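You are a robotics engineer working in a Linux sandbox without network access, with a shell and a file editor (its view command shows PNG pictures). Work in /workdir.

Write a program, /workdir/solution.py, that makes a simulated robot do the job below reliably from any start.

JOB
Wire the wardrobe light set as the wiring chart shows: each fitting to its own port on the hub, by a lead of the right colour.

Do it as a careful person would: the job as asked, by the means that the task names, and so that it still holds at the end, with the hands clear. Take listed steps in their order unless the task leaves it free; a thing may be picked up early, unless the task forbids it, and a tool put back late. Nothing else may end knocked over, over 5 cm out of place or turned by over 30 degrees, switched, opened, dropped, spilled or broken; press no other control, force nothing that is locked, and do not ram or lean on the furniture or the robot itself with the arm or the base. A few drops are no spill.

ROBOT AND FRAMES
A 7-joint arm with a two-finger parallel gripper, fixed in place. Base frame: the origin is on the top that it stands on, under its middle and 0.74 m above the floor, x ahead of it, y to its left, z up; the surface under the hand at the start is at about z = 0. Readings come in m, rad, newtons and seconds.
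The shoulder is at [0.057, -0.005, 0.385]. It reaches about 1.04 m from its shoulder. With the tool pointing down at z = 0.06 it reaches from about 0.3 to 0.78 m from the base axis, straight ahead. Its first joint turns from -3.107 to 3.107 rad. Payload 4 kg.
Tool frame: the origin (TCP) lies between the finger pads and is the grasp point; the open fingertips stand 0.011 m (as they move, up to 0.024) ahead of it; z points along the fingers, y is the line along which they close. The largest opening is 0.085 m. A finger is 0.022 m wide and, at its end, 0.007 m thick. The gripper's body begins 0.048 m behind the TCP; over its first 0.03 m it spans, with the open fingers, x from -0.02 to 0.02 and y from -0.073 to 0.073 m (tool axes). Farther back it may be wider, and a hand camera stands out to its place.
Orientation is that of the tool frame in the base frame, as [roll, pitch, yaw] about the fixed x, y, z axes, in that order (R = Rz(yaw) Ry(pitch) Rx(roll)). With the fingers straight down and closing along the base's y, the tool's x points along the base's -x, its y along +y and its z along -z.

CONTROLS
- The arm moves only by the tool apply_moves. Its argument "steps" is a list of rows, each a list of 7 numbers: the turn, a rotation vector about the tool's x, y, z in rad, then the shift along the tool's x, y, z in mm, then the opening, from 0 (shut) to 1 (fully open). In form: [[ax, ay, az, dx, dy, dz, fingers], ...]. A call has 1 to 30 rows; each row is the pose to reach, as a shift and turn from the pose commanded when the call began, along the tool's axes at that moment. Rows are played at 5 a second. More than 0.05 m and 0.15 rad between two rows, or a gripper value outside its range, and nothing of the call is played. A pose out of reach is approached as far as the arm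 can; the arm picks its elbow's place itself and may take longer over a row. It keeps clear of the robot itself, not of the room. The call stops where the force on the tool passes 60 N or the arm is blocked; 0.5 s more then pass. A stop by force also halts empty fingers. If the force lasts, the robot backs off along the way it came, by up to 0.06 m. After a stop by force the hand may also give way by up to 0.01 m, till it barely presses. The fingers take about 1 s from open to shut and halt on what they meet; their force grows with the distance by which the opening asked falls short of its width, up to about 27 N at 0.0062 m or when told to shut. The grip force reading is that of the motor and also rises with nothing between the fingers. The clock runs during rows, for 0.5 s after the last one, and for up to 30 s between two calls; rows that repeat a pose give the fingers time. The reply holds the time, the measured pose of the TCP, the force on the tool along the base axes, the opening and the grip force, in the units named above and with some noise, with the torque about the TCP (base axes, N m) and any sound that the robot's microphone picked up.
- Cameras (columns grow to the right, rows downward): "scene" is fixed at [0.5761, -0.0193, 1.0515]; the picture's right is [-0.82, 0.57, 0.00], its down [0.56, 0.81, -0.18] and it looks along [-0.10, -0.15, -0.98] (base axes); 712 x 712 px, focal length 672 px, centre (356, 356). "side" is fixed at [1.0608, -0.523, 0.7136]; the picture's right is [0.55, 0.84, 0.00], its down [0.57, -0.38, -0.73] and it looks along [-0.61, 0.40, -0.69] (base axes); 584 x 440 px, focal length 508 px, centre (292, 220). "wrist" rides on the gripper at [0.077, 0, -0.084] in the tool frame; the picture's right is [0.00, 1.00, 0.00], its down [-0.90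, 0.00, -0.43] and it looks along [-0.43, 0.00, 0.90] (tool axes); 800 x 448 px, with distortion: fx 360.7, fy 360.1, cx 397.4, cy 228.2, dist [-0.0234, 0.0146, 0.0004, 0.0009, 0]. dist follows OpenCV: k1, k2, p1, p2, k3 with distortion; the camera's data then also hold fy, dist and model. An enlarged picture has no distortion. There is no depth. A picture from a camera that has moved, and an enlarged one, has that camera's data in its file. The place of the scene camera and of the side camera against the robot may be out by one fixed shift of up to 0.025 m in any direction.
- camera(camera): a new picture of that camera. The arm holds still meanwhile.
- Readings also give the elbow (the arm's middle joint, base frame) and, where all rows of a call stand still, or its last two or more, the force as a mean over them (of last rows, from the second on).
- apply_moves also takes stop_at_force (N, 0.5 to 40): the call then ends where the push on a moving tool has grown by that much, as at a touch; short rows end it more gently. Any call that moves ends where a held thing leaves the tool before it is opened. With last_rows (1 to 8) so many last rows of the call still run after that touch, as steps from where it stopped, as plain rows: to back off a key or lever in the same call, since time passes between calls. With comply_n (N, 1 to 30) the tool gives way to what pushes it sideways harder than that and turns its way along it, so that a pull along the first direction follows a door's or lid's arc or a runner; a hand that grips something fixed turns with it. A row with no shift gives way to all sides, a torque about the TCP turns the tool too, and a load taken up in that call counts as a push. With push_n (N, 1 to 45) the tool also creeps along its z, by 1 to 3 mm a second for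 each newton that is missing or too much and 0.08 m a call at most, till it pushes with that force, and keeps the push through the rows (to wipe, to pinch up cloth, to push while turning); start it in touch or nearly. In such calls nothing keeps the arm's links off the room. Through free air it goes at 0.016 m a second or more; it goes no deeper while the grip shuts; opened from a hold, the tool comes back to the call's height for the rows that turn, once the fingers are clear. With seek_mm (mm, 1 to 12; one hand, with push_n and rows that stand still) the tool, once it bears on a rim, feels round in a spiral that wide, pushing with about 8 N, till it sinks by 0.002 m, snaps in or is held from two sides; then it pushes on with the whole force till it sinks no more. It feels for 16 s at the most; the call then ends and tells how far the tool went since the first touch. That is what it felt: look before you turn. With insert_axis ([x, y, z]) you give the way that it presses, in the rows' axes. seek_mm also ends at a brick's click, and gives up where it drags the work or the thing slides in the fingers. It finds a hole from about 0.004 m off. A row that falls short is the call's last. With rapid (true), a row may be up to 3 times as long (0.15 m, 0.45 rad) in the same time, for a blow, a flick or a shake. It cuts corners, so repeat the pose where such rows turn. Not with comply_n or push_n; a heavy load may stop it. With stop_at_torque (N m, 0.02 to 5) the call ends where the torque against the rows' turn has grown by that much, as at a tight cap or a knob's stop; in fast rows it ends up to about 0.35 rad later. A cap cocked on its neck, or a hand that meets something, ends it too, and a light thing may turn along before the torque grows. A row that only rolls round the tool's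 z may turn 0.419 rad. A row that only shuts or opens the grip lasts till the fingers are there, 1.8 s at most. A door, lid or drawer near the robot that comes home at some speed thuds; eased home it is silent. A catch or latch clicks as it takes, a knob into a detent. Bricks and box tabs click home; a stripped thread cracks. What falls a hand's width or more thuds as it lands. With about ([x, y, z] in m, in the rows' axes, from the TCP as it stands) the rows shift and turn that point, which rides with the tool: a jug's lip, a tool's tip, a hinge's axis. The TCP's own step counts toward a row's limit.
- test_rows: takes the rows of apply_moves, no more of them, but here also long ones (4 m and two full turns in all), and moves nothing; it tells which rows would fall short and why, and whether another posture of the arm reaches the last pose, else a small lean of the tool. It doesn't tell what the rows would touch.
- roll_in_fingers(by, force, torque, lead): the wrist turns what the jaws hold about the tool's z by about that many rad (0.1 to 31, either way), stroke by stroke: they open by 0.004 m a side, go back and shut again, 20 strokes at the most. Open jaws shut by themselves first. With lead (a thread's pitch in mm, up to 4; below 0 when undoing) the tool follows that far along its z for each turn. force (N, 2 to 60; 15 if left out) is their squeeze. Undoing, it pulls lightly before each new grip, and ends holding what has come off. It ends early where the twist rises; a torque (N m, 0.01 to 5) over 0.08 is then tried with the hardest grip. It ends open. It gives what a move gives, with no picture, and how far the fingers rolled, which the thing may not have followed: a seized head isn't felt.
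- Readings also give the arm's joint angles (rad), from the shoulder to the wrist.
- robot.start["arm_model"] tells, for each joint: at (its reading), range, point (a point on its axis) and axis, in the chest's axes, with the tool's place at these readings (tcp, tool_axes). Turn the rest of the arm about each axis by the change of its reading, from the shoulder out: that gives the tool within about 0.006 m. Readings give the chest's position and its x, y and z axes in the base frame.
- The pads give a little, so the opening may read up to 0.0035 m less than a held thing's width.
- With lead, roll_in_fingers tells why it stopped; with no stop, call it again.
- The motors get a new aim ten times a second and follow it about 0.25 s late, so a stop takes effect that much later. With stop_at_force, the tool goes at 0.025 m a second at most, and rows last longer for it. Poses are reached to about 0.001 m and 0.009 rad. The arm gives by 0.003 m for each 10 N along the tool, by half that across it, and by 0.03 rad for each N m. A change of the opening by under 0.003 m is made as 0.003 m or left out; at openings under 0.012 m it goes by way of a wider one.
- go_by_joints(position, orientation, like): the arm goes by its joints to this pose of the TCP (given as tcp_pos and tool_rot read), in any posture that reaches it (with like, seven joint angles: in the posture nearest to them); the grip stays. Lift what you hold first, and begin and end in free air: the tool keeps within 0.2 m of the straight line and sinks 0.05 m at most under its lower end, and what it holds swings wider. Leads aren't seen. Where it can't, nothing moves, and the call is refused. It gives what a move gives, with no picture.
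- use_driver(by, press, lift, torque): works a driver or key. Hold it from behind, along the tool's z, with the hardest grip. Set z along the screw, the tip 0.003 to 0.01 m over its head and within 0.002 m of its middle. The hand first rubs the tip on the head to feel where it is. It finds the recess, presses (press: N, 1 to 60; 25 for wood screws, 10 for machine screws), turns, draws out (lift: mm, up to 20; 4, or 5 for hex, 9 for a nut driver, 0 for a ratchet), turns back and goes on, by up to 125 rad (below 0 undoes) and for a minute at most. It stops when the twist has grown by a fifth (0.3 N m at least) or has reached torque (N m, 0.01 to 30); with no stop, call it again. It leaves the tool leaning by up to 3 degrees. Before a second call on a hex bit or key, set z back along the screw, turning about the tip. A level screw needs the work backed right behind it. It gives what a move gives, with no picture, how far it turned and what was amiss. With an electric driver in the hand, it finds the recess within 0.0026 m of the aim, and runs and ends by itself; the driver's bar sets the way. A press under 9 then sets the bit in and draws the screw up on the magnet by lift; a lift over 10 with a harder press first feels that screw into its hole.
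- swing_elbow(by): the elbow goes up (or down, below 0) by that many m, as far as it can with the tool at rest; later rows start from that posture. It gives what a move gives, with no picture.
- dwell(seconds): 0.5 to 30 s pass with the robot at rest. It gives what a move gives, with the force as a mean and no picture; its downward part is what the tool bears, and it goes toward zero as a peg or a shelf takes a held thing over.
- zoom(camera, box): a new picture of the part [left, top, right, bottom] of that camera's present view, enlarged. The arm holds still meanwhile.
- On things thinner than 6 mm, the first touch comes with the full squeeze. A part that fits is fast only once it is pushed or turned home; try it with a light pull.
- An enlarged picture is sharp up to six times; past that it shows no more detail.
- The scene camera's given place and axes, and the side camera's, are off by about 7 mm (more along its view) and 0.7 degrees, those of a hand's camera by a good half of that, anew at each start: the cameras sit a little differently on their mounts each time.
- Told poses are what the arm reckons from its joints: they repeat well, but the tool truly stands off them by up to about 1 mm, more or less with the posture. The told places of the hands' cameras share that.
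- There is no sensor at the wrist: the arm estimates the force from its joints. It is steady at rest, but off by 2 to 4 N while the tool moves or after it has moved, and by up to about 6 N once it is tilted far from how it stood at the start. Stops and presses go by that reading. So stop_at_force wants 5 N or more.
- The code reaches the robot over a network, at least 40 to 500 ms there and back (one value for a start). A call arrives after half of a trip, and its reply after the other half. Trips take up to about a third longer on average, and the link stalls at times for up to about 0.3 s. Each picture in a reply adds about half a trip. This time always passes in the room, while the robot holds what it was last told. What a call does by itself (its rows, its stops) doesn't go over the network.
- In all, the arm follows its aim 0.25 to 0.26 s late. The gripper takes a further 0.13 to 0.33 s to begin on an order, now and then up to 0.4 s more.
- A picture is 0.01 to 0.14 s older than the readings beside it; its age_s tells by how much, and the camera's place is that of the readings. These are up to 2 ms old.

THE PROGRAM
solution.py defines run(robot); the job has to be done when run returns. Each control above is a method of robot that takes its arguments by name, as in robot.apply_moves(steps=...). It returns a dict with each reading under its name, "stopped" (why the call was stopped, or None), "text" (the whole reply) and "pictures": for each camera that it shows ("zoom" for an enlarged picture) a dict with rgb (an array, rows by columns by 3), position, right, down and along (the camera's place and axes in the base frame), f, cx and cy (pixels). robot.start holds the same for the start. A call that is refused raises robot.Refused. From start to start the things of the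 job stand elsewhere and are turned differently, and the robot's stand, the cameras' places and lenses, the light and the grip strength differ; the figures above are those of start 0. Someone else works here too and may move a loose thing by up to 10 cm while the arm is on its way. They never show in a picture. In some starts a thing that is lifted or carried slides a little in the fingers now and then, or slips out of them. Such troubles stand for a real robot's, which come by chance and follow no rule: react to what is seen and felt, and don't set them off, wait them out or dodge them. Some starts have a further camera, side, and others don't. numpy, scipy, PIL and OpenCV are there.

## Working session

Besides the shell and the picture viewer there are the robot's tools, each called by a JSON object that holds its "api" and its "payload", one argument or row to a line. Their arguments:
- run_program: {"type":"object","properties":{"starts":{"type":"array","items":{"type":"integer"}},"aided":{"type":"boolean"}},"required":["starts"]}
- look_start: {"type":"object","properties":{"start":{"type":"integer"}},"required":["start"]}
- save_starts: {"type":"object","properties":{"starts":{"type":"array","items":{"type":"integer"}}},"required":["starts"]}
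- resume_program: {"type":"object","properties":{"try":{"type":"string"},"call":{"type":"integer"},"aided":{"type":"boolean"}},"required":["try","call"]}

Start 0 reads:
t: 0.0
tcp_pos: [0.5257, 0.0394, 0.274]
tool_rot: [3.138, -0.002, 3.14]
wrist_force: [0.0, 0.0, 0.0]
moment: [0.0, 0.0, 0.0]
finger_gap: 0.085
finger_force: 0.1
joint angles: [-0.552, 0.792, -1.129, 1.613, 0.749, 1.23, 2.414]
elbow: [0.3068, -0.1631, 0.6841]
chest position: [0.0001, 0.0, 0.3848]
chest axes: [[1.0, -0.0004, 0.0], [0.0004, 1.0, 0.0], [0.0, 0.0, 1.0]]
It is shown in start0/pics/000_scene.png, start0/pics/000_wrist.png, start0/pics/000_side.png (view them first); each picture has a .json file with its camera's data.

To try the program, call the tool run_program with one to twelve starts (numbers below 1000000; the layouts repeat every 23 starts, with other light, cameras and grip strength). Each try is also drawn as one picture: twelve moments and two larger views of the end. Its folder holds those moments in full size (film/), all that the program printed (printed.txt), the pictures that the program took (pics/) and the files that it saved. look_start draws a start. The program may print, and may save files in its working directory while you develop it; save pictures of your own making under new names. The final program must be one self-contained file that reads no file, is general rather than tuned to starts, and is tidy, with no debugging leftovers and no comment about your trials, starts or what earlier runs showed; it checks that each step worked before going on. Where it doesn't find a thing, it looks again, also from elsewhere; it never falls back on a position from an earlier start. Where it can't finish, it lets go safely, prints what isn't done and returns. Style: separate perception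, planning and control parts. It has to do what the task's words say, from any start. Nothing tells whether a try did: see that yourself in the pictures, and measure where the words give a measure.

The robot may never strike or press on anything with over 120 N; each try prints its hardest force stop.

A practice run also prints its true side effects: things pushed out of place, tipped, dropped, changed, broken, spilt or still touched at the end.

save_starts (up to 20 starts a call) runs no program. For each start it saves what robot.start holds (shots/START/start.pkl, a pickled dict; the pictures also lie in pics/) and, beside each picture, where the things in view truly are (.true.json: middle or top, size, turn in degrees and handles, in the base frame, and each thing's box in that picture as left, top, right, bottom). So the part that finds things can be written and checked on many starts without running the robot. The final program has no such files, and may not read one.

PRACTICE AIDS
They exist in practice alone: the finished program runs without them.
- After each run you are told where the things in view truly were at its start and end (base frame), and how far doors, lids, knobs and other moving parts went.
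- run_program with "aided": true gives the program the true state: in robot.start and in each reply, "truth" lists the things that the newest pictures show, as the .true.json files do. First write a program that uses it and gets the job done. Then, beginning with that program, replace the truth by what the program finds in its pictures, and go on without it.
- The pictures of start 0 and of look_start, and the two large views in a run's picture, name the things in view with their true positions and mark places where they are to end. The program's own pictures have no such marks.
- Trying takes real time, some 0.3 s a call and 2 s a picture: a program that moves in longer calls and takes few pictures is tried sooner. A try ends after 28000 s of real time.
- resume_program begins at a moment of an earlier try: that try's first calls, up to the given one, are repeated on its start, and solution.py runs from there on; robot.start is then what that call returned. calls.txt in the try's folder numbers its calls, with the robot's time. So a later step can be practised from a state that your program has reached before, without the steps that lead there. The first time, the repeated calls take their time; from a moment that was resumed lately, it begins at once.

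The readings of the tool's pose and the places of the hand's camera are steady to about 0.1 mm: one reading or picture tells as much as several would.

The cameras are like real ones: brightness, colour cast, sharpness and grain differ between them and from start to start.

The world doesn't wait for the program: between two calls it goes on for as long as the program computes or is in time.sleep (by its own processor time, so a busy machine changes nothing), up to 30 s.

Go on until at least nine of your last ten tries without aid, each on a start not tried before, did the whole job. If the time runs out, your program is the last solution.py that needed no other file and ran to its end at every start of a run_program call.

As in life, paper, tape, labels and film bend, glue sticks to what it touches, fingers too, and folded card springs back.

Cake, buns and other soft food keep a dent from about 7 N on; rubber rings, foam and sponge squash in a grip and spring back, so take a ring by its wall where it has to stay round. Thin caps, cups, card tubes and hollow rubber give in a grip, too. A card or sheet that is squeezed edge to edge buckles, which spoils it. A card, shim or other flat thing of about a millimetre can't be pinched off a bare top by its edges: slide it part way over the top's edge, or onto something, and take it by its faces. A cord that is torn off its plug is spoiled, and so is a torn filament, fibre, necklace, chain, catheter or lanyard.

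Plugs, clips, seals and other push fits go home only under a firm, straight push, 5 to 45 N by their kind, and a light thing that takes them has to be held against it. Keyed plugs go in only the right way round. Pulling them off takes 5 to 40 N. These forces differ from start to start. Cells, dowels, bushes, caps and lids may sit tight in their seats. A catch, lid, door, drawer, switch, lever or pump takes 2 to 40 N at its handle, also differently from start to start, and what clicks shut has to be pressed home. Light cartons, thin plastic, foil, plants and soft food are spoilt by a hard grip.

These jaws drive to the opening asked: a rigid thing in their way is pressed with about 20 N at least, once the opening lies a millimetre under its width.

```bash
cd /workdir; ls -laR . | head -50; for f in start0/pics/*.json; do echo $f; cat $f; echo; done; nproc; free -g; python3 -c "import cv2, numpy, scipy; print(cv2.__version__, numpy.__version__, scipy.__version__)"; pip list 2>/dev/null
```

```text
.:
total 16
drwxr-xr-x  4 agent agent 4096 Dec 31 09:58 .
drwxr-xr-x 22 root  root  4096 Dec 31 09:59 ..
drwxr-xr-x  2 agent agent 4096 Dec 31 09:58 pics
drwxr-xr-x  3 agent agent 4096 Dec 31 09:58 start0

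./pics:
total 8
drwxr-xr-x 2 agent agent 4096 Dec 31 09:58 .
drwxr-xr-x 4 agent agent 4096 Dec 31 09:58 ..

./start0:
total 12
drwxr-xr-x 3 agent agent 4096 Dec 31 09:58 .
drwxr-xr-x 4 agent agent 4096 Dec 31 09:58 ..
drwxr-xr-x 2 agent agent 4096 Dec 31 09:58 pics

./start0/pics:
total 1760
drwxr-xr-x 2 agent agent   4096 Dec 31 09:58 .
drwxr-xr-x 3 agent agent   4096 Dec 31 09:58 ..
-rw-r--r-- 1 agent agent    199 Jan  1  1970 000_scene.json
-rw-r--r-- 1 agent agent 872846 Jan  1  1970 000_scene.png
-rw-r--r-- 1 agent agent    194 Jan  1  1970 000_side.json
-rw-r--r-- 1 agent agent 473432 Jan  1  1970 000_side.png
-rw-r--r-- 1 agent agent    273 Jan  1  1970 000_wrist.json
-rw-r--r-- 1 agent agent 426710 Jan  1  1970 000_wrist.png
start0/pics/000_scene.json
{"position": [0.5761, -0.0193, 1.0515], "right": [-0.8193, 0.5734, 0.0], "down": [0.5642, 0.8061, -0.1787], "along": [-0.1025, -0.1464, -0.9839], "f": 672.2, "cx": 356.0, "cy": 356.0, "age_s": 0.083}
start0/pics/000_side.json
{"position": [1.0608, -0.523, 0.7136], "right": [0.547, 0.8371, 0.0], "down": [0.5743, -0.3753, -0.7276], "along": [-0.6091, 0.398, -0.686], "f": 508.0, "cx": 292.0, "cy": 220.0, "age_s": 0.066}
start0/pics/000_wrist.json
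{"position": [0.4489, 0.0399, 0.3587], "right": [0.0019, 1.0, 0.0028], "down": [0.9035, -0.0029, 0.4286], "along": [0.4286, 0.0017, -0.9035], "f": 360.7, "cx": 397.4, "cy": 228.2, "fy": 360.1, "dist": [-0.0234, 0.0146, 0.0004, 0.0009, 0], "model": "radial", "age_s": 0.044}
2
               total        used        free      shared  buff/cache   available
Mem:               3           0           3           0           0           3
Swap:              0           0           0
4.12.0 2.3.5 1.16.1
```

View /workdir/start0/pics/000_scene.png

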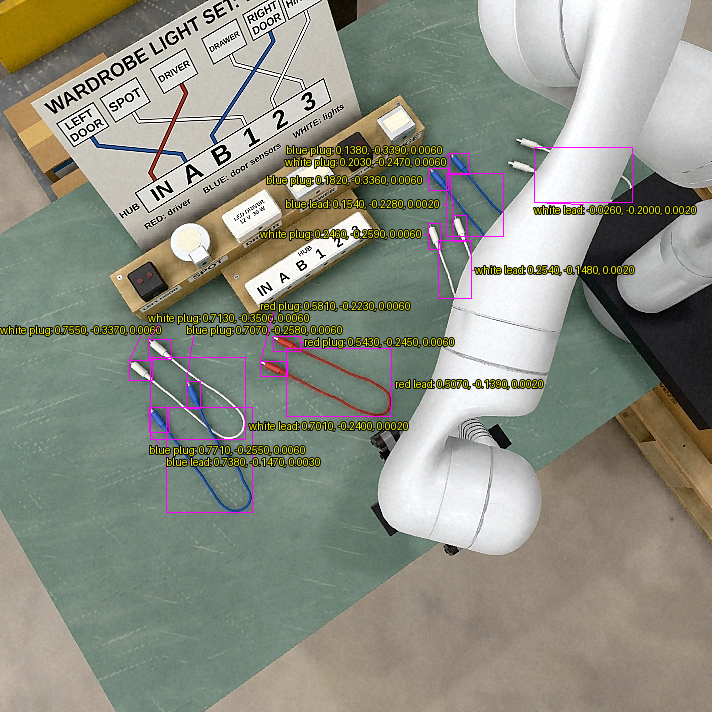

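View /workdir/start0/pics/000_wrist.png

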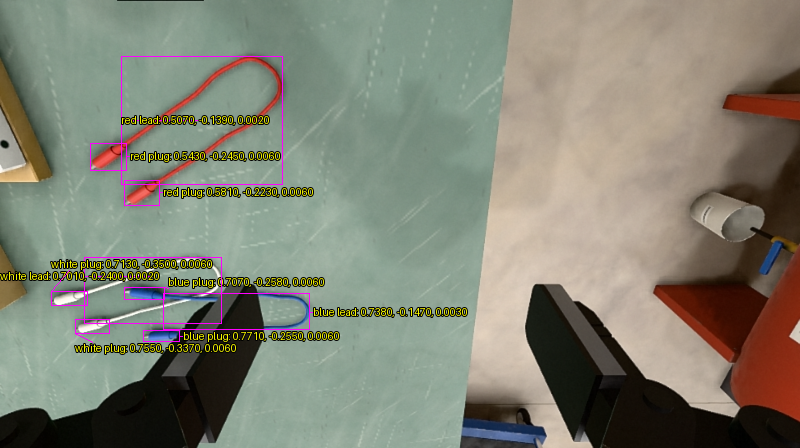

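View /workdir/start0/pics/000_side.png

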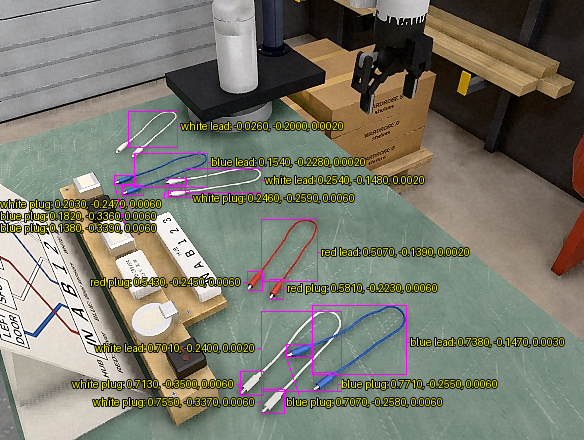

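{"api": "save_starts", "payload": {
  "starts": [0,1,2,3,4,5,6,7,8,9,10,11,12,13,14,15,16,17,18,19]
}}

```text
shots/0: start.pkl, pics/000_scene.true.json, pics/000_wrist.true.json, pics/000_side.true.json
shots/1: start.pkl, pics/000_scene.true.json, pics/000_wrist.true.json, pics/000_side.true.json
shots/2: start.pkl, pics/000_scene.true.json, pics/000_wrist.true.json, pics/000_side.true.json
shots/3: start.pkl, pics/000_scene.true.json, pics/000_wrist.true.json, pics/000_side.true.json
shots/4: start.pkl, pics/000_scene.true.json, pics/000_wrist.true.json, pics/000_side.true.json
shots/5: start.pkl, pics/000_scene.true.json, pics/000_wrist.true.json, pics/000_side.true.json
shots/6: start.pkl, pics/000_scene.true.json, pics/000_wrist.true.json, pics/000_side.true.json
shots/7: start.pkl, pics/000_scene.true.json, pics/000_wrist.true.json, pics/000_side.true.json
shots/8: start.pkl, pics/000_scene.true.json, pics/000_wrist.true.json, pics/000_side.true.json
shots/9: start.pkl, pics/000_scene.true.json, pics/000_wrist.true.json, pics/000_side.true.json
shots/10: start.pkl, pics/000_scene.true.json, pics/000_wrist.true.json, pics/000_side.true.json
shots/11: start.pkl, pics/000_scene.true.json, pics/000_wrist.true.json, pics/000_side.true.json
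shots/12: start.pkl, pics/000_scene.true.json, pics/000_wrist.true.json, pics/000_side.true.json
shots/13: start.pkl, pics/000_scene.true.json, pics/000_wrist.true.json, pics/000_side.true.json
shots/14: start.pkl, pics/000_scene.true.json, pics/000_wrist.true.json, pics/000_side.true.json
shots/15: start.pkl, pics/000_scene.true.json, pics/000_wrist.true.json, pics/000_side.true.json
shots/16: start.pkl, pics/000_scene.true.json, pics/000_wrist.true.json, pics/000_side.true.json
shots/17: start.pkl, pics/000_scene.true.json, pics/000_wrist.true.json, pics/000_side.true.json
shots/18: start.pkl, pics/000_scene.true.json, pics/000_wrist.true.json, pics/000_side.true.json
shots/19: start.pkl, pics/000_scene.true.json, pics/000_wrist.true.json, pics/000_side.true.json
```

{"api": "save_starts", "payload": {
  "starts": [20,21,22,23,24,25,26,27]
}}

```text
shots/20: start.pkl, pics/000_scene.true.json, pics/000_wrist.true.json, pics/000_side.true.json
shots/21: start.pkl, pics/000_scene.true.json, pics/000_wrist.true.json, pics/000_side.true.json
shots/22: start.pkl, pics/000_scene.true.json, pics/000_wrist.true.json, pics/000_side.true.json
shots/23: start.pkl, pics/000_scene.true.json, pics/000_wrist.true.json, pics/000_side.true.json
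shots/24: start.pkl, pics/000_scene.true.json, pics/000_wrist.true.json, pics/000_side.true.json
shots/25: start.pkl, pics/000_scene.true.json, pics/000_wrist.true.json, pics/000_side.true.json
shots/26: start.pkl, pics/000_scene.true.json, pics/000_wrist.true.json, pics/000_side.true.json
shots/27: start.pkl, pics/000_scene.true.json, pics/000_wrist.true.json, pics/000_side.true.json
```

```bash
cd /workdir; ls shots/0/pics; cat shots/0/pics/000_scene.true.json; echo; python3 -c "
import pickle, numpy as np
s=pickle.load(open('shots/0/start.pkl','rb'))
for k,v in s.items():
    if k=='pictures':
        for c,p in v.items(): print(c,{a:(b if a!='rgb' else b.shape) for a,b in p.items()})
    else: print(k,repr(v))
for i in range(28):
    s=pickle.load(open(f'shots/{i}/start.pkl','rb'))
    print(i,s['tcp_pos'],s['tool_rot'],[ (c,p['rgb'].shape[:2],np.round(p['position'],2).tolist(),round(p['f'])) for c,p in s['pictures'].items()], s.get('chest position'))
"; python3 --version; python3 -c "import torch" ; python3 -c "import sklearn"; python3 -c "import matplotlib"; python3 -c "import mujoco"; which gcc g++; fc-list | head; find / -name "*.ttf" 2>/dev/null | head
```

```text
000_scene.json
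000_scene.png
000_scene.true.json
000_side.json
000_side.png
000_side.true.json
000_wrist.json
000_wrist.png
000_wrist.true.json
{"time_s": 0.0, "things": [{"name": "blue lead", "centre": [0.738, -0.147, 0.003], "corners": [[0.71, -0.237, 0.007], [0.769, -0.235, 0.005], [0.751, -0.074, 0.002], [0.719, -0.075, 0.002]], "top_z": 0.007, "box": [166, 407, 252, 512]}, {"name": "blue plug", "centre": [0.771, -0.255, 0.006], "size": [0.011, 0.011, 0.046], "yaw": -175.0, "tilt": 90, "foot_top_z": [0.0, 0.011], "box": [149, 407, 169, 432]}, {"name": "blue plug", "centre": [0.707, -0.258, 0.006], "size": [0.011, 0.011, 0.046], "yaw": 171.0, "tilt": 88, "foot_top_z": [0.0, 0.013], "box": [186, 381, 200, 408]}, {"name": "white lead", "centre": [0.701, -0.24, 0.002], "corners": [[0.707, -0.33, 0.005], [0.749, -0.317, 0.005], [0.696, -0.169, 0.002], [0.664, -0.179, 0.002]], "top_z": 0.005, "box": [150, 357, 245, 439]}, {"name": "white plug", "centre": [0.755, -0.337, 0.006], "size": [0.011, 0.011, 0.046], "yaw": -164.0, "tilt": 90, "foot_top_z": [0.0, 0.011], "box": [129, 360, 152, 380]}, {"name": "white plug", "centre": [0.713, -0.35, 0.006], "size": [0.011, 0.011, 0.046], "yaw": -164.0, "tilt": 90, "foot_top_z": [0.0, 0.011], "box": [148, 339, 171, 359]}, {"name": "red lead", "centre": [0.507, -0.139, 0.002], "corners": [[0.533, -0.227, 0.005], [0.571, -0.205, 0.005], [0.481, -0.066, 0.002], [0.456, -0.083, 0.002]], "top_z": 0.005, "box": [286, 348, 391, 416]}, {"name": "red plug", "centre": [0.581, -0.223, 0.006], "size": [0.011, 0.011, 0.046], "yaw": -150.0, "tilt": 90, "foot_top_z": [0.0, 0.011], "box": [260, 361, 287, 376]}, {"name": "red plug", "centre": [0.543, -0.245, 0.006], "size": [0.011, 0.011, 0.046], "yaw": -150.0, "tilt": 90, "foot_top_z": [0.0, 0.011], "box": [273, 336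, 300, 351]}, {"name": "white lead", "centre": [0.254, -0.148, 0.002], "corners": [[0.251, -0.239, 0.005], [0.289, -0.085, 0.002], [0.256, -0.078, 0.002], [0.209, -0.227, 0.005]], "top_z": 0.005, "box": [438, 240, 471, 298]}, {"name": "white plug", "centre": [0.246, -0.259, 0.006], "size": [0.011, 0.011, 0.046], "yaw": 165.0, "tilt": 90, "foot_top_z": [0.0, 0.011], "box": [428, 223, 440, 249]}, {"name": "white plug", "centre": [0.203, -0.247, 0.006], "size": [0.011, 0.011, 0.046], "yaw": 165.0, "tilt": 90, "foot_top_z": [0.0, 0.011], "box": [453, 215, 466, 241]}, {"name": "blue lead", "centre": [0.154, -0.228, 0.002], "corners": [[0.137, -0.318, 0.005], [0.181, -0.316, 0.005], [0.166, -0.155, 0.002], [0.134, -0.156, 0.002]], "top_z": 0.005, "box": [446, 173, 503, 236]}, {"name": "blue plug", "centre": [0.182, -0.336, 0.006], "size": [0.011, 0.011, 0.046], "yaw": -177.0, "tilt": 90, "foot_top_z": [0.0, 0.011], "box": [429, 168, 448, 190]}, {"name": "blue plug", "centre": [0.138, -0.339, 0.006], "size": [0.011, 0.011, 0.046], "yaw": -177.0, "tilt": 90, "foot_top_z": [0.0, 0.011], "box": [449, 153, 469, 174]}, {"name": "white lead", "centre": [-0.026, -0.2, 0.002], "corners": [[0.007, -0.284, 0.005], [0.043, -0.259, 0.005], [-0.052, -0.133, 0.002], [-0.078, -0.15, 0.002]], "top_z": 0.005, "box": [534, 147, 632, 202]}]}
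stopped None
text 't: 0.0\ntcp_pos: [0.5257, 0.0394, 0.274]\ntool_rot: [3.138, -0.002, 3.14]\nwrist_force: [0.0, 0.0, 0.0]\nmoment: [0.0, 0.0, 0.0]\nfinger_gap: 0.085\nfinger_force: 0.1\njoint angles: [-0.552, 0.792, -1.129, 1.613, 0.749, 1.23, 2.414]\nelbow: [0.3068, -0.1631, 0.6841]\nchest position: [0.0001, 0.0, 0.3848]\nchest axes: [[1.0, -0.0004, 0.0], [0.0004, 1.0, 0.0], [0.0, 0.0, 1.0]]'
t 0.0
tcp_pos [0.5257, 0.0394, 0.274]
tool_rot [3.138, -0.002, 3.14]
wrist_force [0.0, 0.0, 0.0]
moment [0.0, 0.0, 0.0]
finger_gap 0.085
finger_force 0.1
joint angles [-0.552, 0.792, -1.129, 1.613, 0.749, 1.23, 2.414]
elbow [0.3068, -0.1631, 0.6841]
chest position [0.0001, 0.0, 0.3848]
chest axes [[1.0, -0.0004, 0.0], [0.0004, 1.0, 0.0], [0.0, 0.0, 1.0]]
scene {'position': array([ 0.5761, -0.0193,  1.0515]), 'right': array([-0.8193,  0.5734,  0.    ]), 'down': array([ 0.5642,  0.8061, -0.1787]), 'along': array([-0.1025, -0.1464, -0.9839]), 'f': 672.2, 'cx': 356.0, 'cy': 356.0, 'age_s': 0.083, 'rgb': (712, 712, 3)}
wrist {'position': array([0.4489, 0.0399, 0.3587]), 'right': array([0.0019, 1.    , 0.0028]), 'down': array([ 0.9035, -0.0029,  0.4286]), 'along': array([ 0.4286,  0.0017, -0.9035]), 'f': 360.7, 'cx': 397.4, 'cy': 228.2, 'fy': 360.1, 'dist': array([-0.0234,  0.0146,  0.0004,  0.0009,  0.    ]), 'model': 'radial', 'age_s': 0.044, 'rgb': (448, 800, 3)}
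side {'position': array([ 1.0608, -0.523 ,  0.7136]), 'right': array([0.547 , 0.8371, 0.    ]), 'down': array([ 0.5743, -0.3753, -0.7276]), 'along': array([-0.6091,  0.398 , -0.686 ]), 'f': 508.0, 'cx': 292.0, 'cy': 220.0, 'age_s': 0.066, 'rgb': (440, 584, 3)}
arm_model {'at': [-0.5524, 0.79308, -1.12888, 1.61234, 0.74927, 1.22958, 2.41379], 'range': [[-3.05433, 3.05433], [-2.19911, 2.19911], [-3.05433, 3.05433], [0.03491, 2.53073], [-3.05433, 3.05433], [-2.04204, 2.04204], [-3.05433, 3.05433]], 'point': [[0.06, 0.0, -0.1283], [0.0572, -0.0046, 0.0], [0.1814, -0.0887, 0.1476], [0.307, -0.1629, 0.2994], [0.4518, -0.0278, 0.2339], [0.5262, 0.0388, 0.1986], [0.5259, 0.0394, 0.0311]], 'axis': [[0.0, 0.0, 1.0], [0.5247, 0.8513, 0.0], [-0.6066, 0.3739, -0.7016], [-0.3154, 0.6969, 0.6441], [-0.704, -0.627, 0.3336], [-0.6644, 0.7474, 0.0026], [0.001, -0.0027, 1.0]], 'slides': [False, False, False, False, False, False, False], 'tcp': [0.5258, 0.0397, -0.1109], 'tool_axes': [[-1.0, 0.0011, 0.001], [0.0011, 1.0, 0.0027], [-0.001, 0.0027, -1.0]]}
0 [0.5257, 0.0394, 0.274] [3.138, -0.002, 3.14] [('scene', (712, 712), [0.58, -0.02, 1.05], 672), ('wrist', (448, 800), [0.45, 0.04, 0.36], 361), ('side', (440, 584), [1.06, -0.52, 0.71], 508)] [0.0001, 0.0, 0.3848]
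1 [0.3973, 0.3705, 0.2845] [-3.142, 0.0, -3.141] [('scene', (712, 712), [0.66, -0.01, 1.07], 657), ('wrist', (448, 800), [0.32, 0.37, 0.37], 361), ('side', (440, 584), [1.48, 0.39, 1.49], 604)] [-0.0, 0.0, 0.3848]
2 [0.474, 0.203, 0.2697] [3.141, 0.0, -3.141] [('scene', (712, 712), [0.06, 0.64, 0.69], 341), ('wrist', (448, 800), [0.4, 0.2, 0.35], 361), ('side', (440, 584), [1.07, 0.69, 0.8], 544)] [0.0, -0.0001, 0.3846]
3 [0.4849, -0.2446, 0.304] [-3.141, -0.002, -3.142] [('scene', (712, 712), [0.2, -0.24, 1.11], 753), ('wrist', (448, 800), [0.41, -0.25, 0.39], 361), ('side', (440, 584), [-0.64, -0.32, 1.14], 604)] [0.0, -0.0002, 0.3848]
4 [0.4692, -0.2734, 0.3266] [3.14, 0.002, -3.141] [('scene', (712, 712), [0.23, 0.26, 1.05], 703), ('wrist', (448, 800), [0.39, -0.27, 0.41], 361), ('side', (440, 584), [0.1, -0.61, 0.91], 385)] [0.0002, 0.0001, 0.3847]
5 [0.4772, 0.2562, 0.2817] [3.141, 0.0, 3.14] [('scene', (712, 712), [0.04, 0.75, 1.04], 682), ('wrist', (448, 800), [0.4, 0.26, 0.37], 361), ('side', (440, 584), [0.01, 1.21, 0.64], 521)] [0.0003, -0.0001, 0.3847]
6 [0.4849, -0.2457, 0.3479] [-3.142, 0.0, 3.141] [('scene', (712, 712), [0.82, 0.02, 1.01], 640), ('wrist', (448, 800), [0.41, -0.25, 0.43], 361), ('side', (440, 584), [0.3, 0.41, 0.81], 426)] [-0.0002, 0.0, 0.3849]
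7 [0.5056, 0.1996, 0.2816] [-3.141, 0.0, 3.14] [('scene', (712, 712), [0.03, 0.62, 1.03], 600), ('wrist', (448, 800), [0.43, 0.2, 0.37], 361), ('side', (440, 584), [-0.37, 1.18, 1.51], 604)] [-0.0, 0.0, 0.3849]
8 [0.5373, 0.0835, 0.3128] [3.14, 0.002, 3.141] [('scene', (712, 712), [0.39, -0.21, 1.44], 949), ('wrist', (448, 800), [0.46, 0.08, 0.4], 361), ('side', (440, 584), [0.4, 0.45, 0.94], 498)] [-0.0, -0.0002, 0.3847]
9 [0.0996, 0.4483, 0.361] [-3.14, 0.0, -3.142] [('scene', (712, 712), [0.3, 0.55, 1.09], 619), ('wrist', (448, 800), [0.02, 0.45, 0.45], 361), ('side', (440, 584), [-0.19, 1.2, 1.07], 604)] [-0.0001, -0.0001, 0.3849]
10 [0.5175, -0.1653, 0.3229] [-3.14, 0.0, -3.138] [('scene', (712, 712), [0.83, 0.21, 1.37], 925), ('wrist', (448, 800), [0.44, -0.17, 0.41], 361), ('side', (440, 584), [1.15, -0.5, 0.73], 481)] [0.0001, -0.0001, 0.3849]
11 [0.2771, 0.3519, 0.2681] [3.142, 0.0, 3.141] [('scene', (712, 712), [0.0, 0.6, 0.99], 647), ('wrist', (448, 800), [0.2, 0.35, 0.35], 361), ('side', (440, 584), [-0.12, 1.18, 1.08], 604)] [0.0, -0.0, 0.385]
12 [0.3268, 0.325, 0.3671] [-3.141, 0.0, 3.141] [('scene', (712, 712), [0.78, -0.04, 1.03], 636), ('wrist', (448, 800), [0.25, 0.32, 0.45], 361), ('side', (440, 584), [0.27, -0.77, 1.08], 604)] [0.0001, 0.0, 0.3848]
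13 [0.5351, -0.0987, 0.3301] [3.141, 0.0, -3.14] [('scene', (712, 712), [0.39, 0.51, 1.06], 704), ('wrist', (448, 800), [0.46, -0.1, 0.42], 361), ('side', (440, 584), [1.02, 0.53, 0.87], 459)] [0.0, -0.0002, 0.3849]
14 [0.4998, -0.1065, 0.2904] [3.141, 0.002, 3.14] [('scene', (712, 712), [0.52, 0.19, 1.06], 618), ('wrist', (448, 800), [0.42, -0.11, 0.38], 361), ('side', (440, 584), [1.48, 0.38, 1.46], 604)] [-0.0001, 0.0001, 0.3849]
15 [0.306, 0.3436, 0.3639] [3.14, 0.0, -3.141] [('scene', (712, 712), [0.22, 0.63, 0.53], 313), ('wrist', (448, 800), [0.23, 0.34, 0.45], 361), ('side', (440, 584), [0.83, 0.51, 0.69], 516)] [0.0002, 0.0001, 0.3849]
16 [0.453, -0.3171, 0.3052] [-3.141, 0.0, 3.142] [('scene', (712, 712), [0.37, 0.17, 1.05], 620), ('wrist', (448, 800), [0.38, -0.32, 0.39], 361), ('side', (440, 584), [0.01, -0.5, 0.91], 516)] [-0.0001, 0.0001, 0.3848]
17 [0.3556, 0.3008, 0.2763] [-3.141, 0.0, 3.142] [('scene', (712, 712), [-0.03, 0.67, 1.03], 703), ('wrist', (448, 800), [0.28, 0.3, 0.36], 361), ('side', (440, 584), [0.77, 0.15, 0.85], 456)] [0.0001, -0.0002, 0.3848]
18 [0.4735, -0.3039, 0.2879] [3.14, 0.002, 3.136] [('scene', (712, 712), [0.56, 0.08, 1.02], 652), ('wrist', (448, 800), [0.4, -0.3, 0.37], 361), ('side', (440, 584), [1.23, 0.16, 1.06], 604)] [0.0, -0.0001, 0.3849]
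19 [0.2885, 0.4053, 0.3299] [-3.142, 0.0, -3.141] [('scene', (712, 712), [0.43, 0.46, 1.07], 727), ('wrist', (448, 800), [0.21, 0.4, 0.41], 361), ('side', (440, 584), [-0.37, 1.38, 1.4], 604)] [0.0001, -0.0, 0.3847]
20 [0.5435, -0.0192, 0.3098] [-3.141, 0.0, -3.142] [('scene', (712, 712), [0.36, 0.46, 1.4], 978), ('wrist', (448, 800), [0.47, -0.02, 0.39], 361), ('side', (440, 584), [0.83, 0.03, 1.07], 490)] [0.0002, -0.0002, 0.3849]
21 [0.5573, -0.1865, 0.2814] [-3.142, 0.0, -3.141] [('scene', (712, 712), [0.89, 0.07, 1.01], 736), ('wrist', (448, 800), [0.48, -0.19, 0.37], 361), ('side', (440, 584), [1.69, 0.25, 1.35], 604)] [0.0, 0.0001, 0.3849]
22 [0.3352, 0.428, 0.2638] [-3.141, 0.0, 3.142] [('scene', (712, 712), [-0.06, 0.27, 1.01], 629), ('wrist', (448, 800), [0.26, 0.43, 0.35], 361), ('side', (440, 584), [0.82, 0.23, 0.82], 501)] [0.0001, -0.0001, 0.3847]
23 [0.2852, -0.4622, 0.3164] [-3.14, 0.0, 3.142] [('scene', (712, 712), [0.61, -0.05, 1.05], 646), ('wrist', (448, 800), [0.21, -0.46, 0.4], 361), ('side', (440, 584), [1.16, 0.4, 1.52], 604)] [0.0001, 0.0, 0.3848]
24 [0.1904, 0.4073, 0.294] [-3.142, 0.0, 3.14] [('scene', (712, 712), [0.62, -0.0, 1.07], 654), ('wrist', (448, 800), [0.11, 0.41, 0.38], 361), ('side', (440, 584), [0.42, -0.67, 1.12], 604)] [-0.0, -0.0, 0.3847]
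25 [0.4826, 0.2505, 0.3516] [3.142, 0.0, 3.14] [('scene', (712, 712), [0.29, 0.54, 1.07], 710), ('wrist', (448, 800), [0.4, 0.25, 0.44], 361), ('side', (440, 584), [0.95, 0.75, 0.86], 528)] [0.0, -0.0001, 0.3847]
26 [0.5284, 0.1272, 0.3482] [3.14, 0.002, -3.14] [('scene', (712, 712), [0.22, -0.48, 0.69], 284), ('wrist', (448, 800), [0.45, 0.13, 0.43], 361), ('side', (440, 584), [1.15, 0.14, 0.92], 604)] [0.0001, -0.0, 0.3847]
27 [0.5435, -0.0425, 0.34] [3.141, 0.0, -3.14] [('scene', (712, 712), [-0.01, -0.07, 1.08], 664), ('wrist', (448, 800), [0.47, -0.04, 0.42], 361), ('side', (440, 584), [-0.02, -0.77, 0.71], 422)] [0.0001, 0.0, 0.3848]
Python 3.13.15
  File "<string>", line 1, in <module>
    import torch
ModuleNotFoundError: No module named 'torch'
Traceback (most recent call last):
  File "<string>", line 1, in <module>
    import sklearn
ModuleNotFoundError: No module named 'sklearn'
Traceback (most recent call last):
  File "<string>", line 1, in <module>
    import matplotlib
ModuleNotFoundError: No module named 'matplotlib'
which: no gcc in (/usr/local/sbin:/usr/local/bin:/usr/sbin:/usr/bin:/sbin:/bin)
which: no g++ in (/usr/local/sbin:/usr/local/bin:/usr/sbin:/usr/bin:/sbin:/bin)
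bash: fc-list: command not found
```

```bash
cd /workdir; mkdir -p dev view; cat > dev/montage.py <<'E'
import pickle, numpy as np, cv2, sys
def load(i): return pickle.load(open(f'/workdir/shots/{i}/start.pkl','rb'))
def mont(ims, cols):
    h=max(i.shape[0] for i in ims); w=max(i.shape[1] for i in ims)
    rows=(len(ims)+cols-1)//cols
    out=np.zeros((rows*h,cols*w,3),np.uint8)
    for k,i in enumerate(ims):
        if i.ndim==2: i=np.dstack([i]*3)
        out[k//cols*h:k//cols*h+i.shape[0],k%cols*w:k%cols*w+i.shape[1]]=i
    return out
if __name__=='__main__':
    for g in range(0,28,4):
        ims=[]
        for i in range(g,g+4):
            im=np.ascontiguousarray(load(i)['pictures']['scene']['rgb'][...,::-1])
            cv2.putText(im,str(i),(10,30),0,1,(0,255,255),2); ims.append(im)
        cv2.imwrite(f'/workdir/view/m{g//4}.png',mont(ims,2))
E
python3 dev/montage.py
```

```text
(no output)
```

View /workdir/view/m0.png

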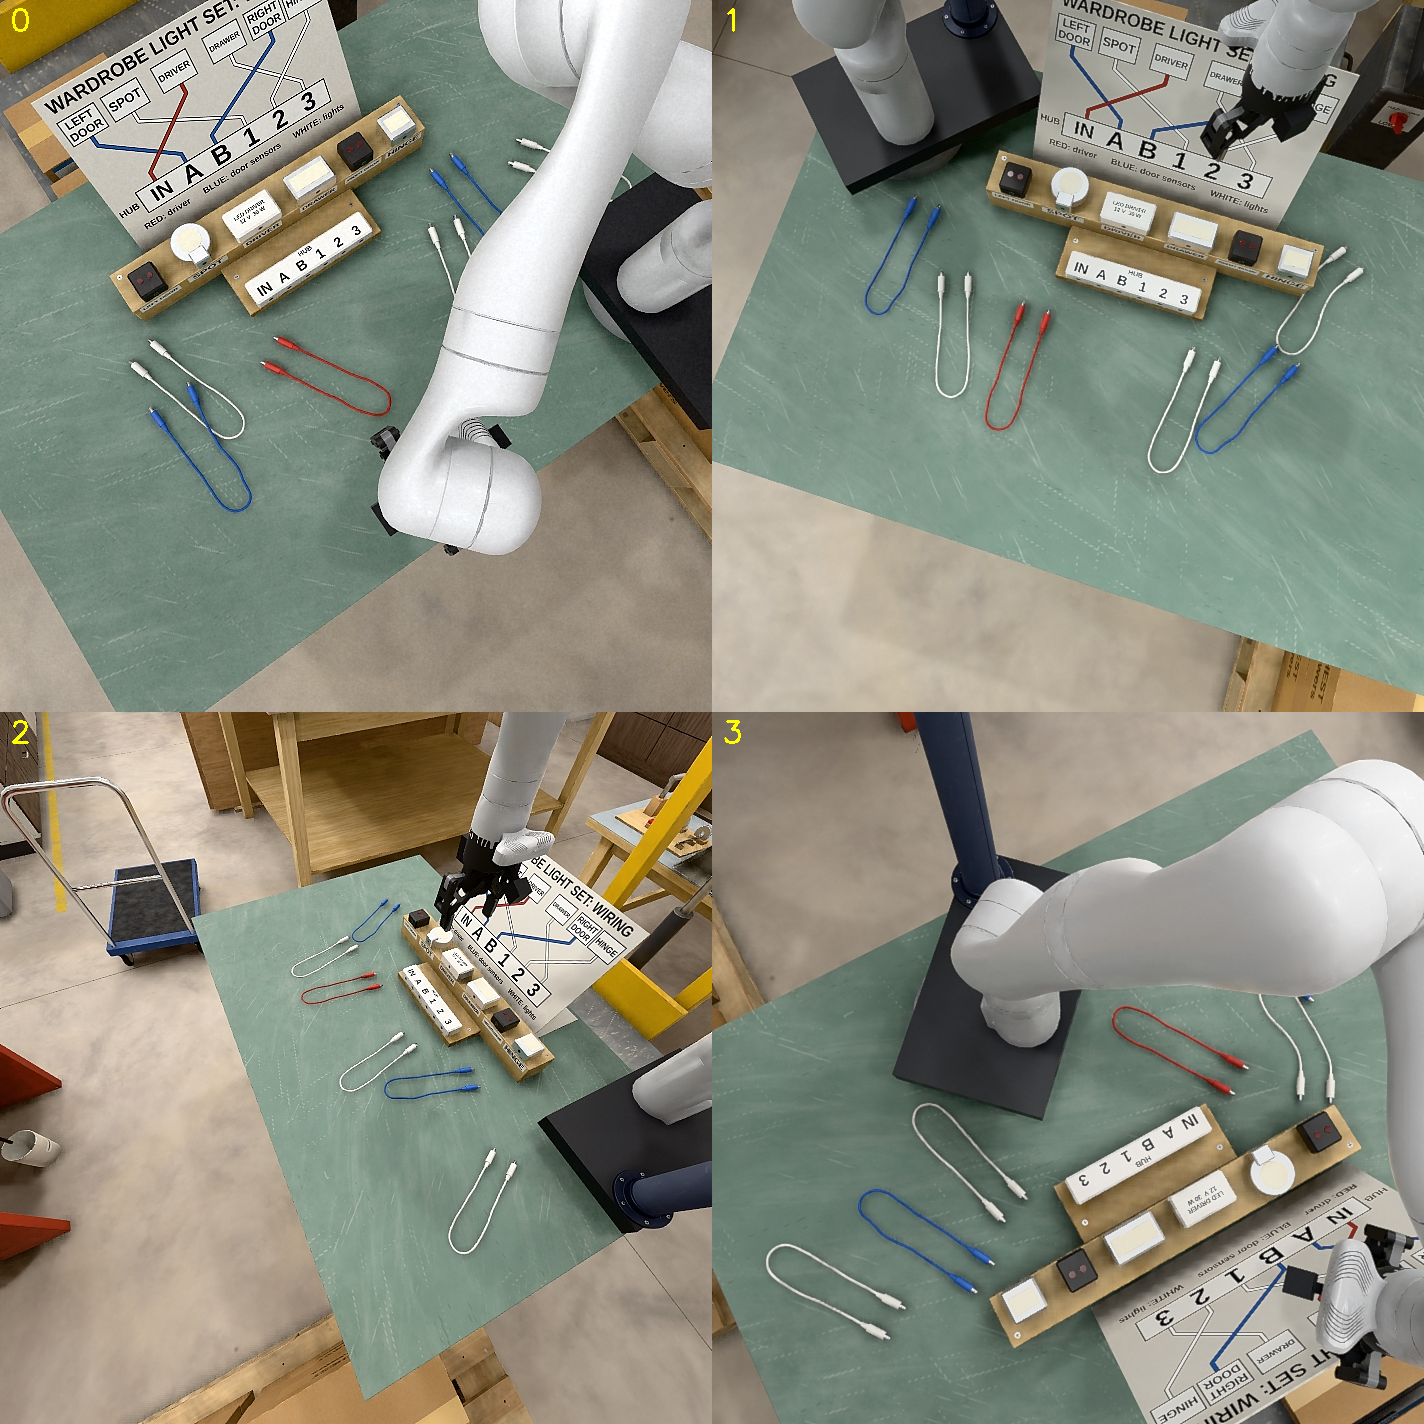

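View /workdir/view/m1.png

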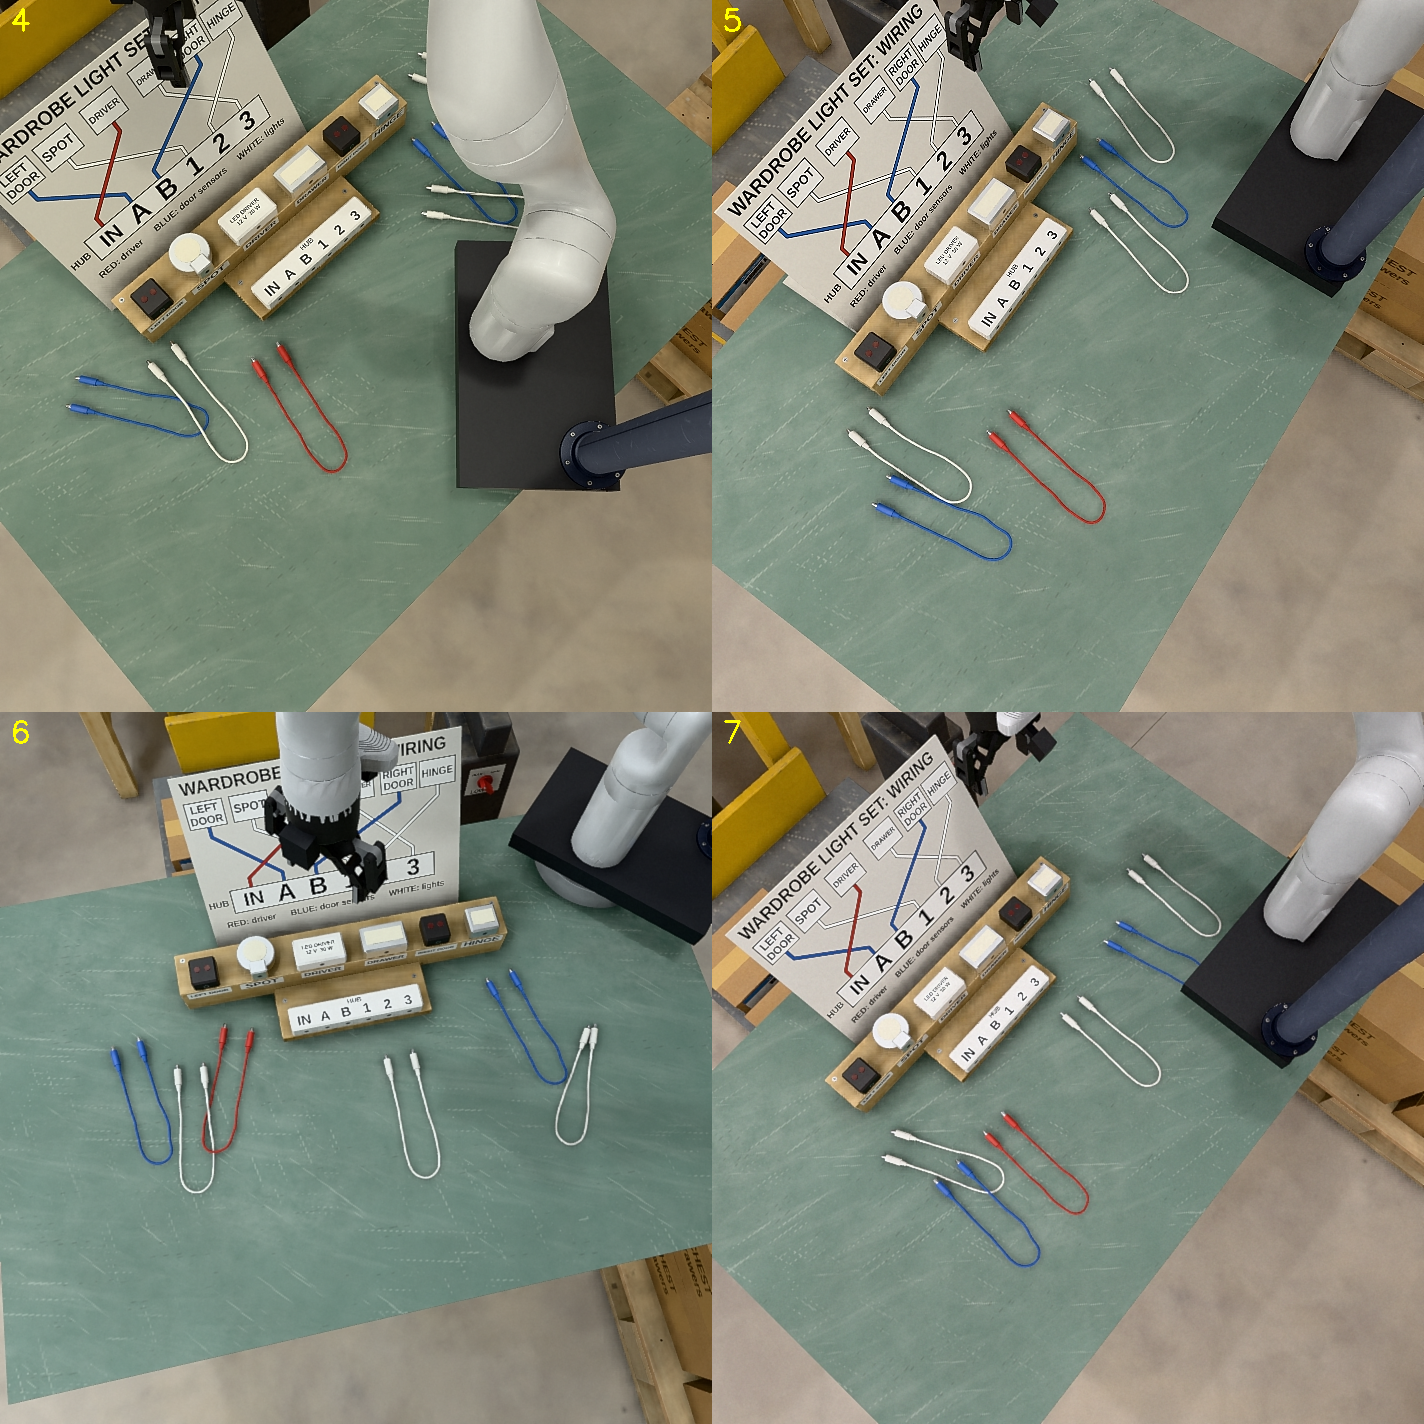

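```bash
cd /workdir; cat > dev/m2.py <<'E'
from montage import *
for n,g in enumerate([range(8,17),range(17,26)]):
    ims=[]
    for i in g:
        im=cv2.resize(np.ascontiguousarray(load(i)['pictures']['scene']['rgb'][...,::-1]),(560,560),interpolation=cv2.INTER_AREA)
        cv2.putText(im,str(i),(10,30),0,1,(0,255,255),2); ims.append(im)
    cv2.imwrite(f'/workdir/view/n{n}.png',mont(ims,3))
E
cd dev; python3 m2.py
```

```text
(no output)
```

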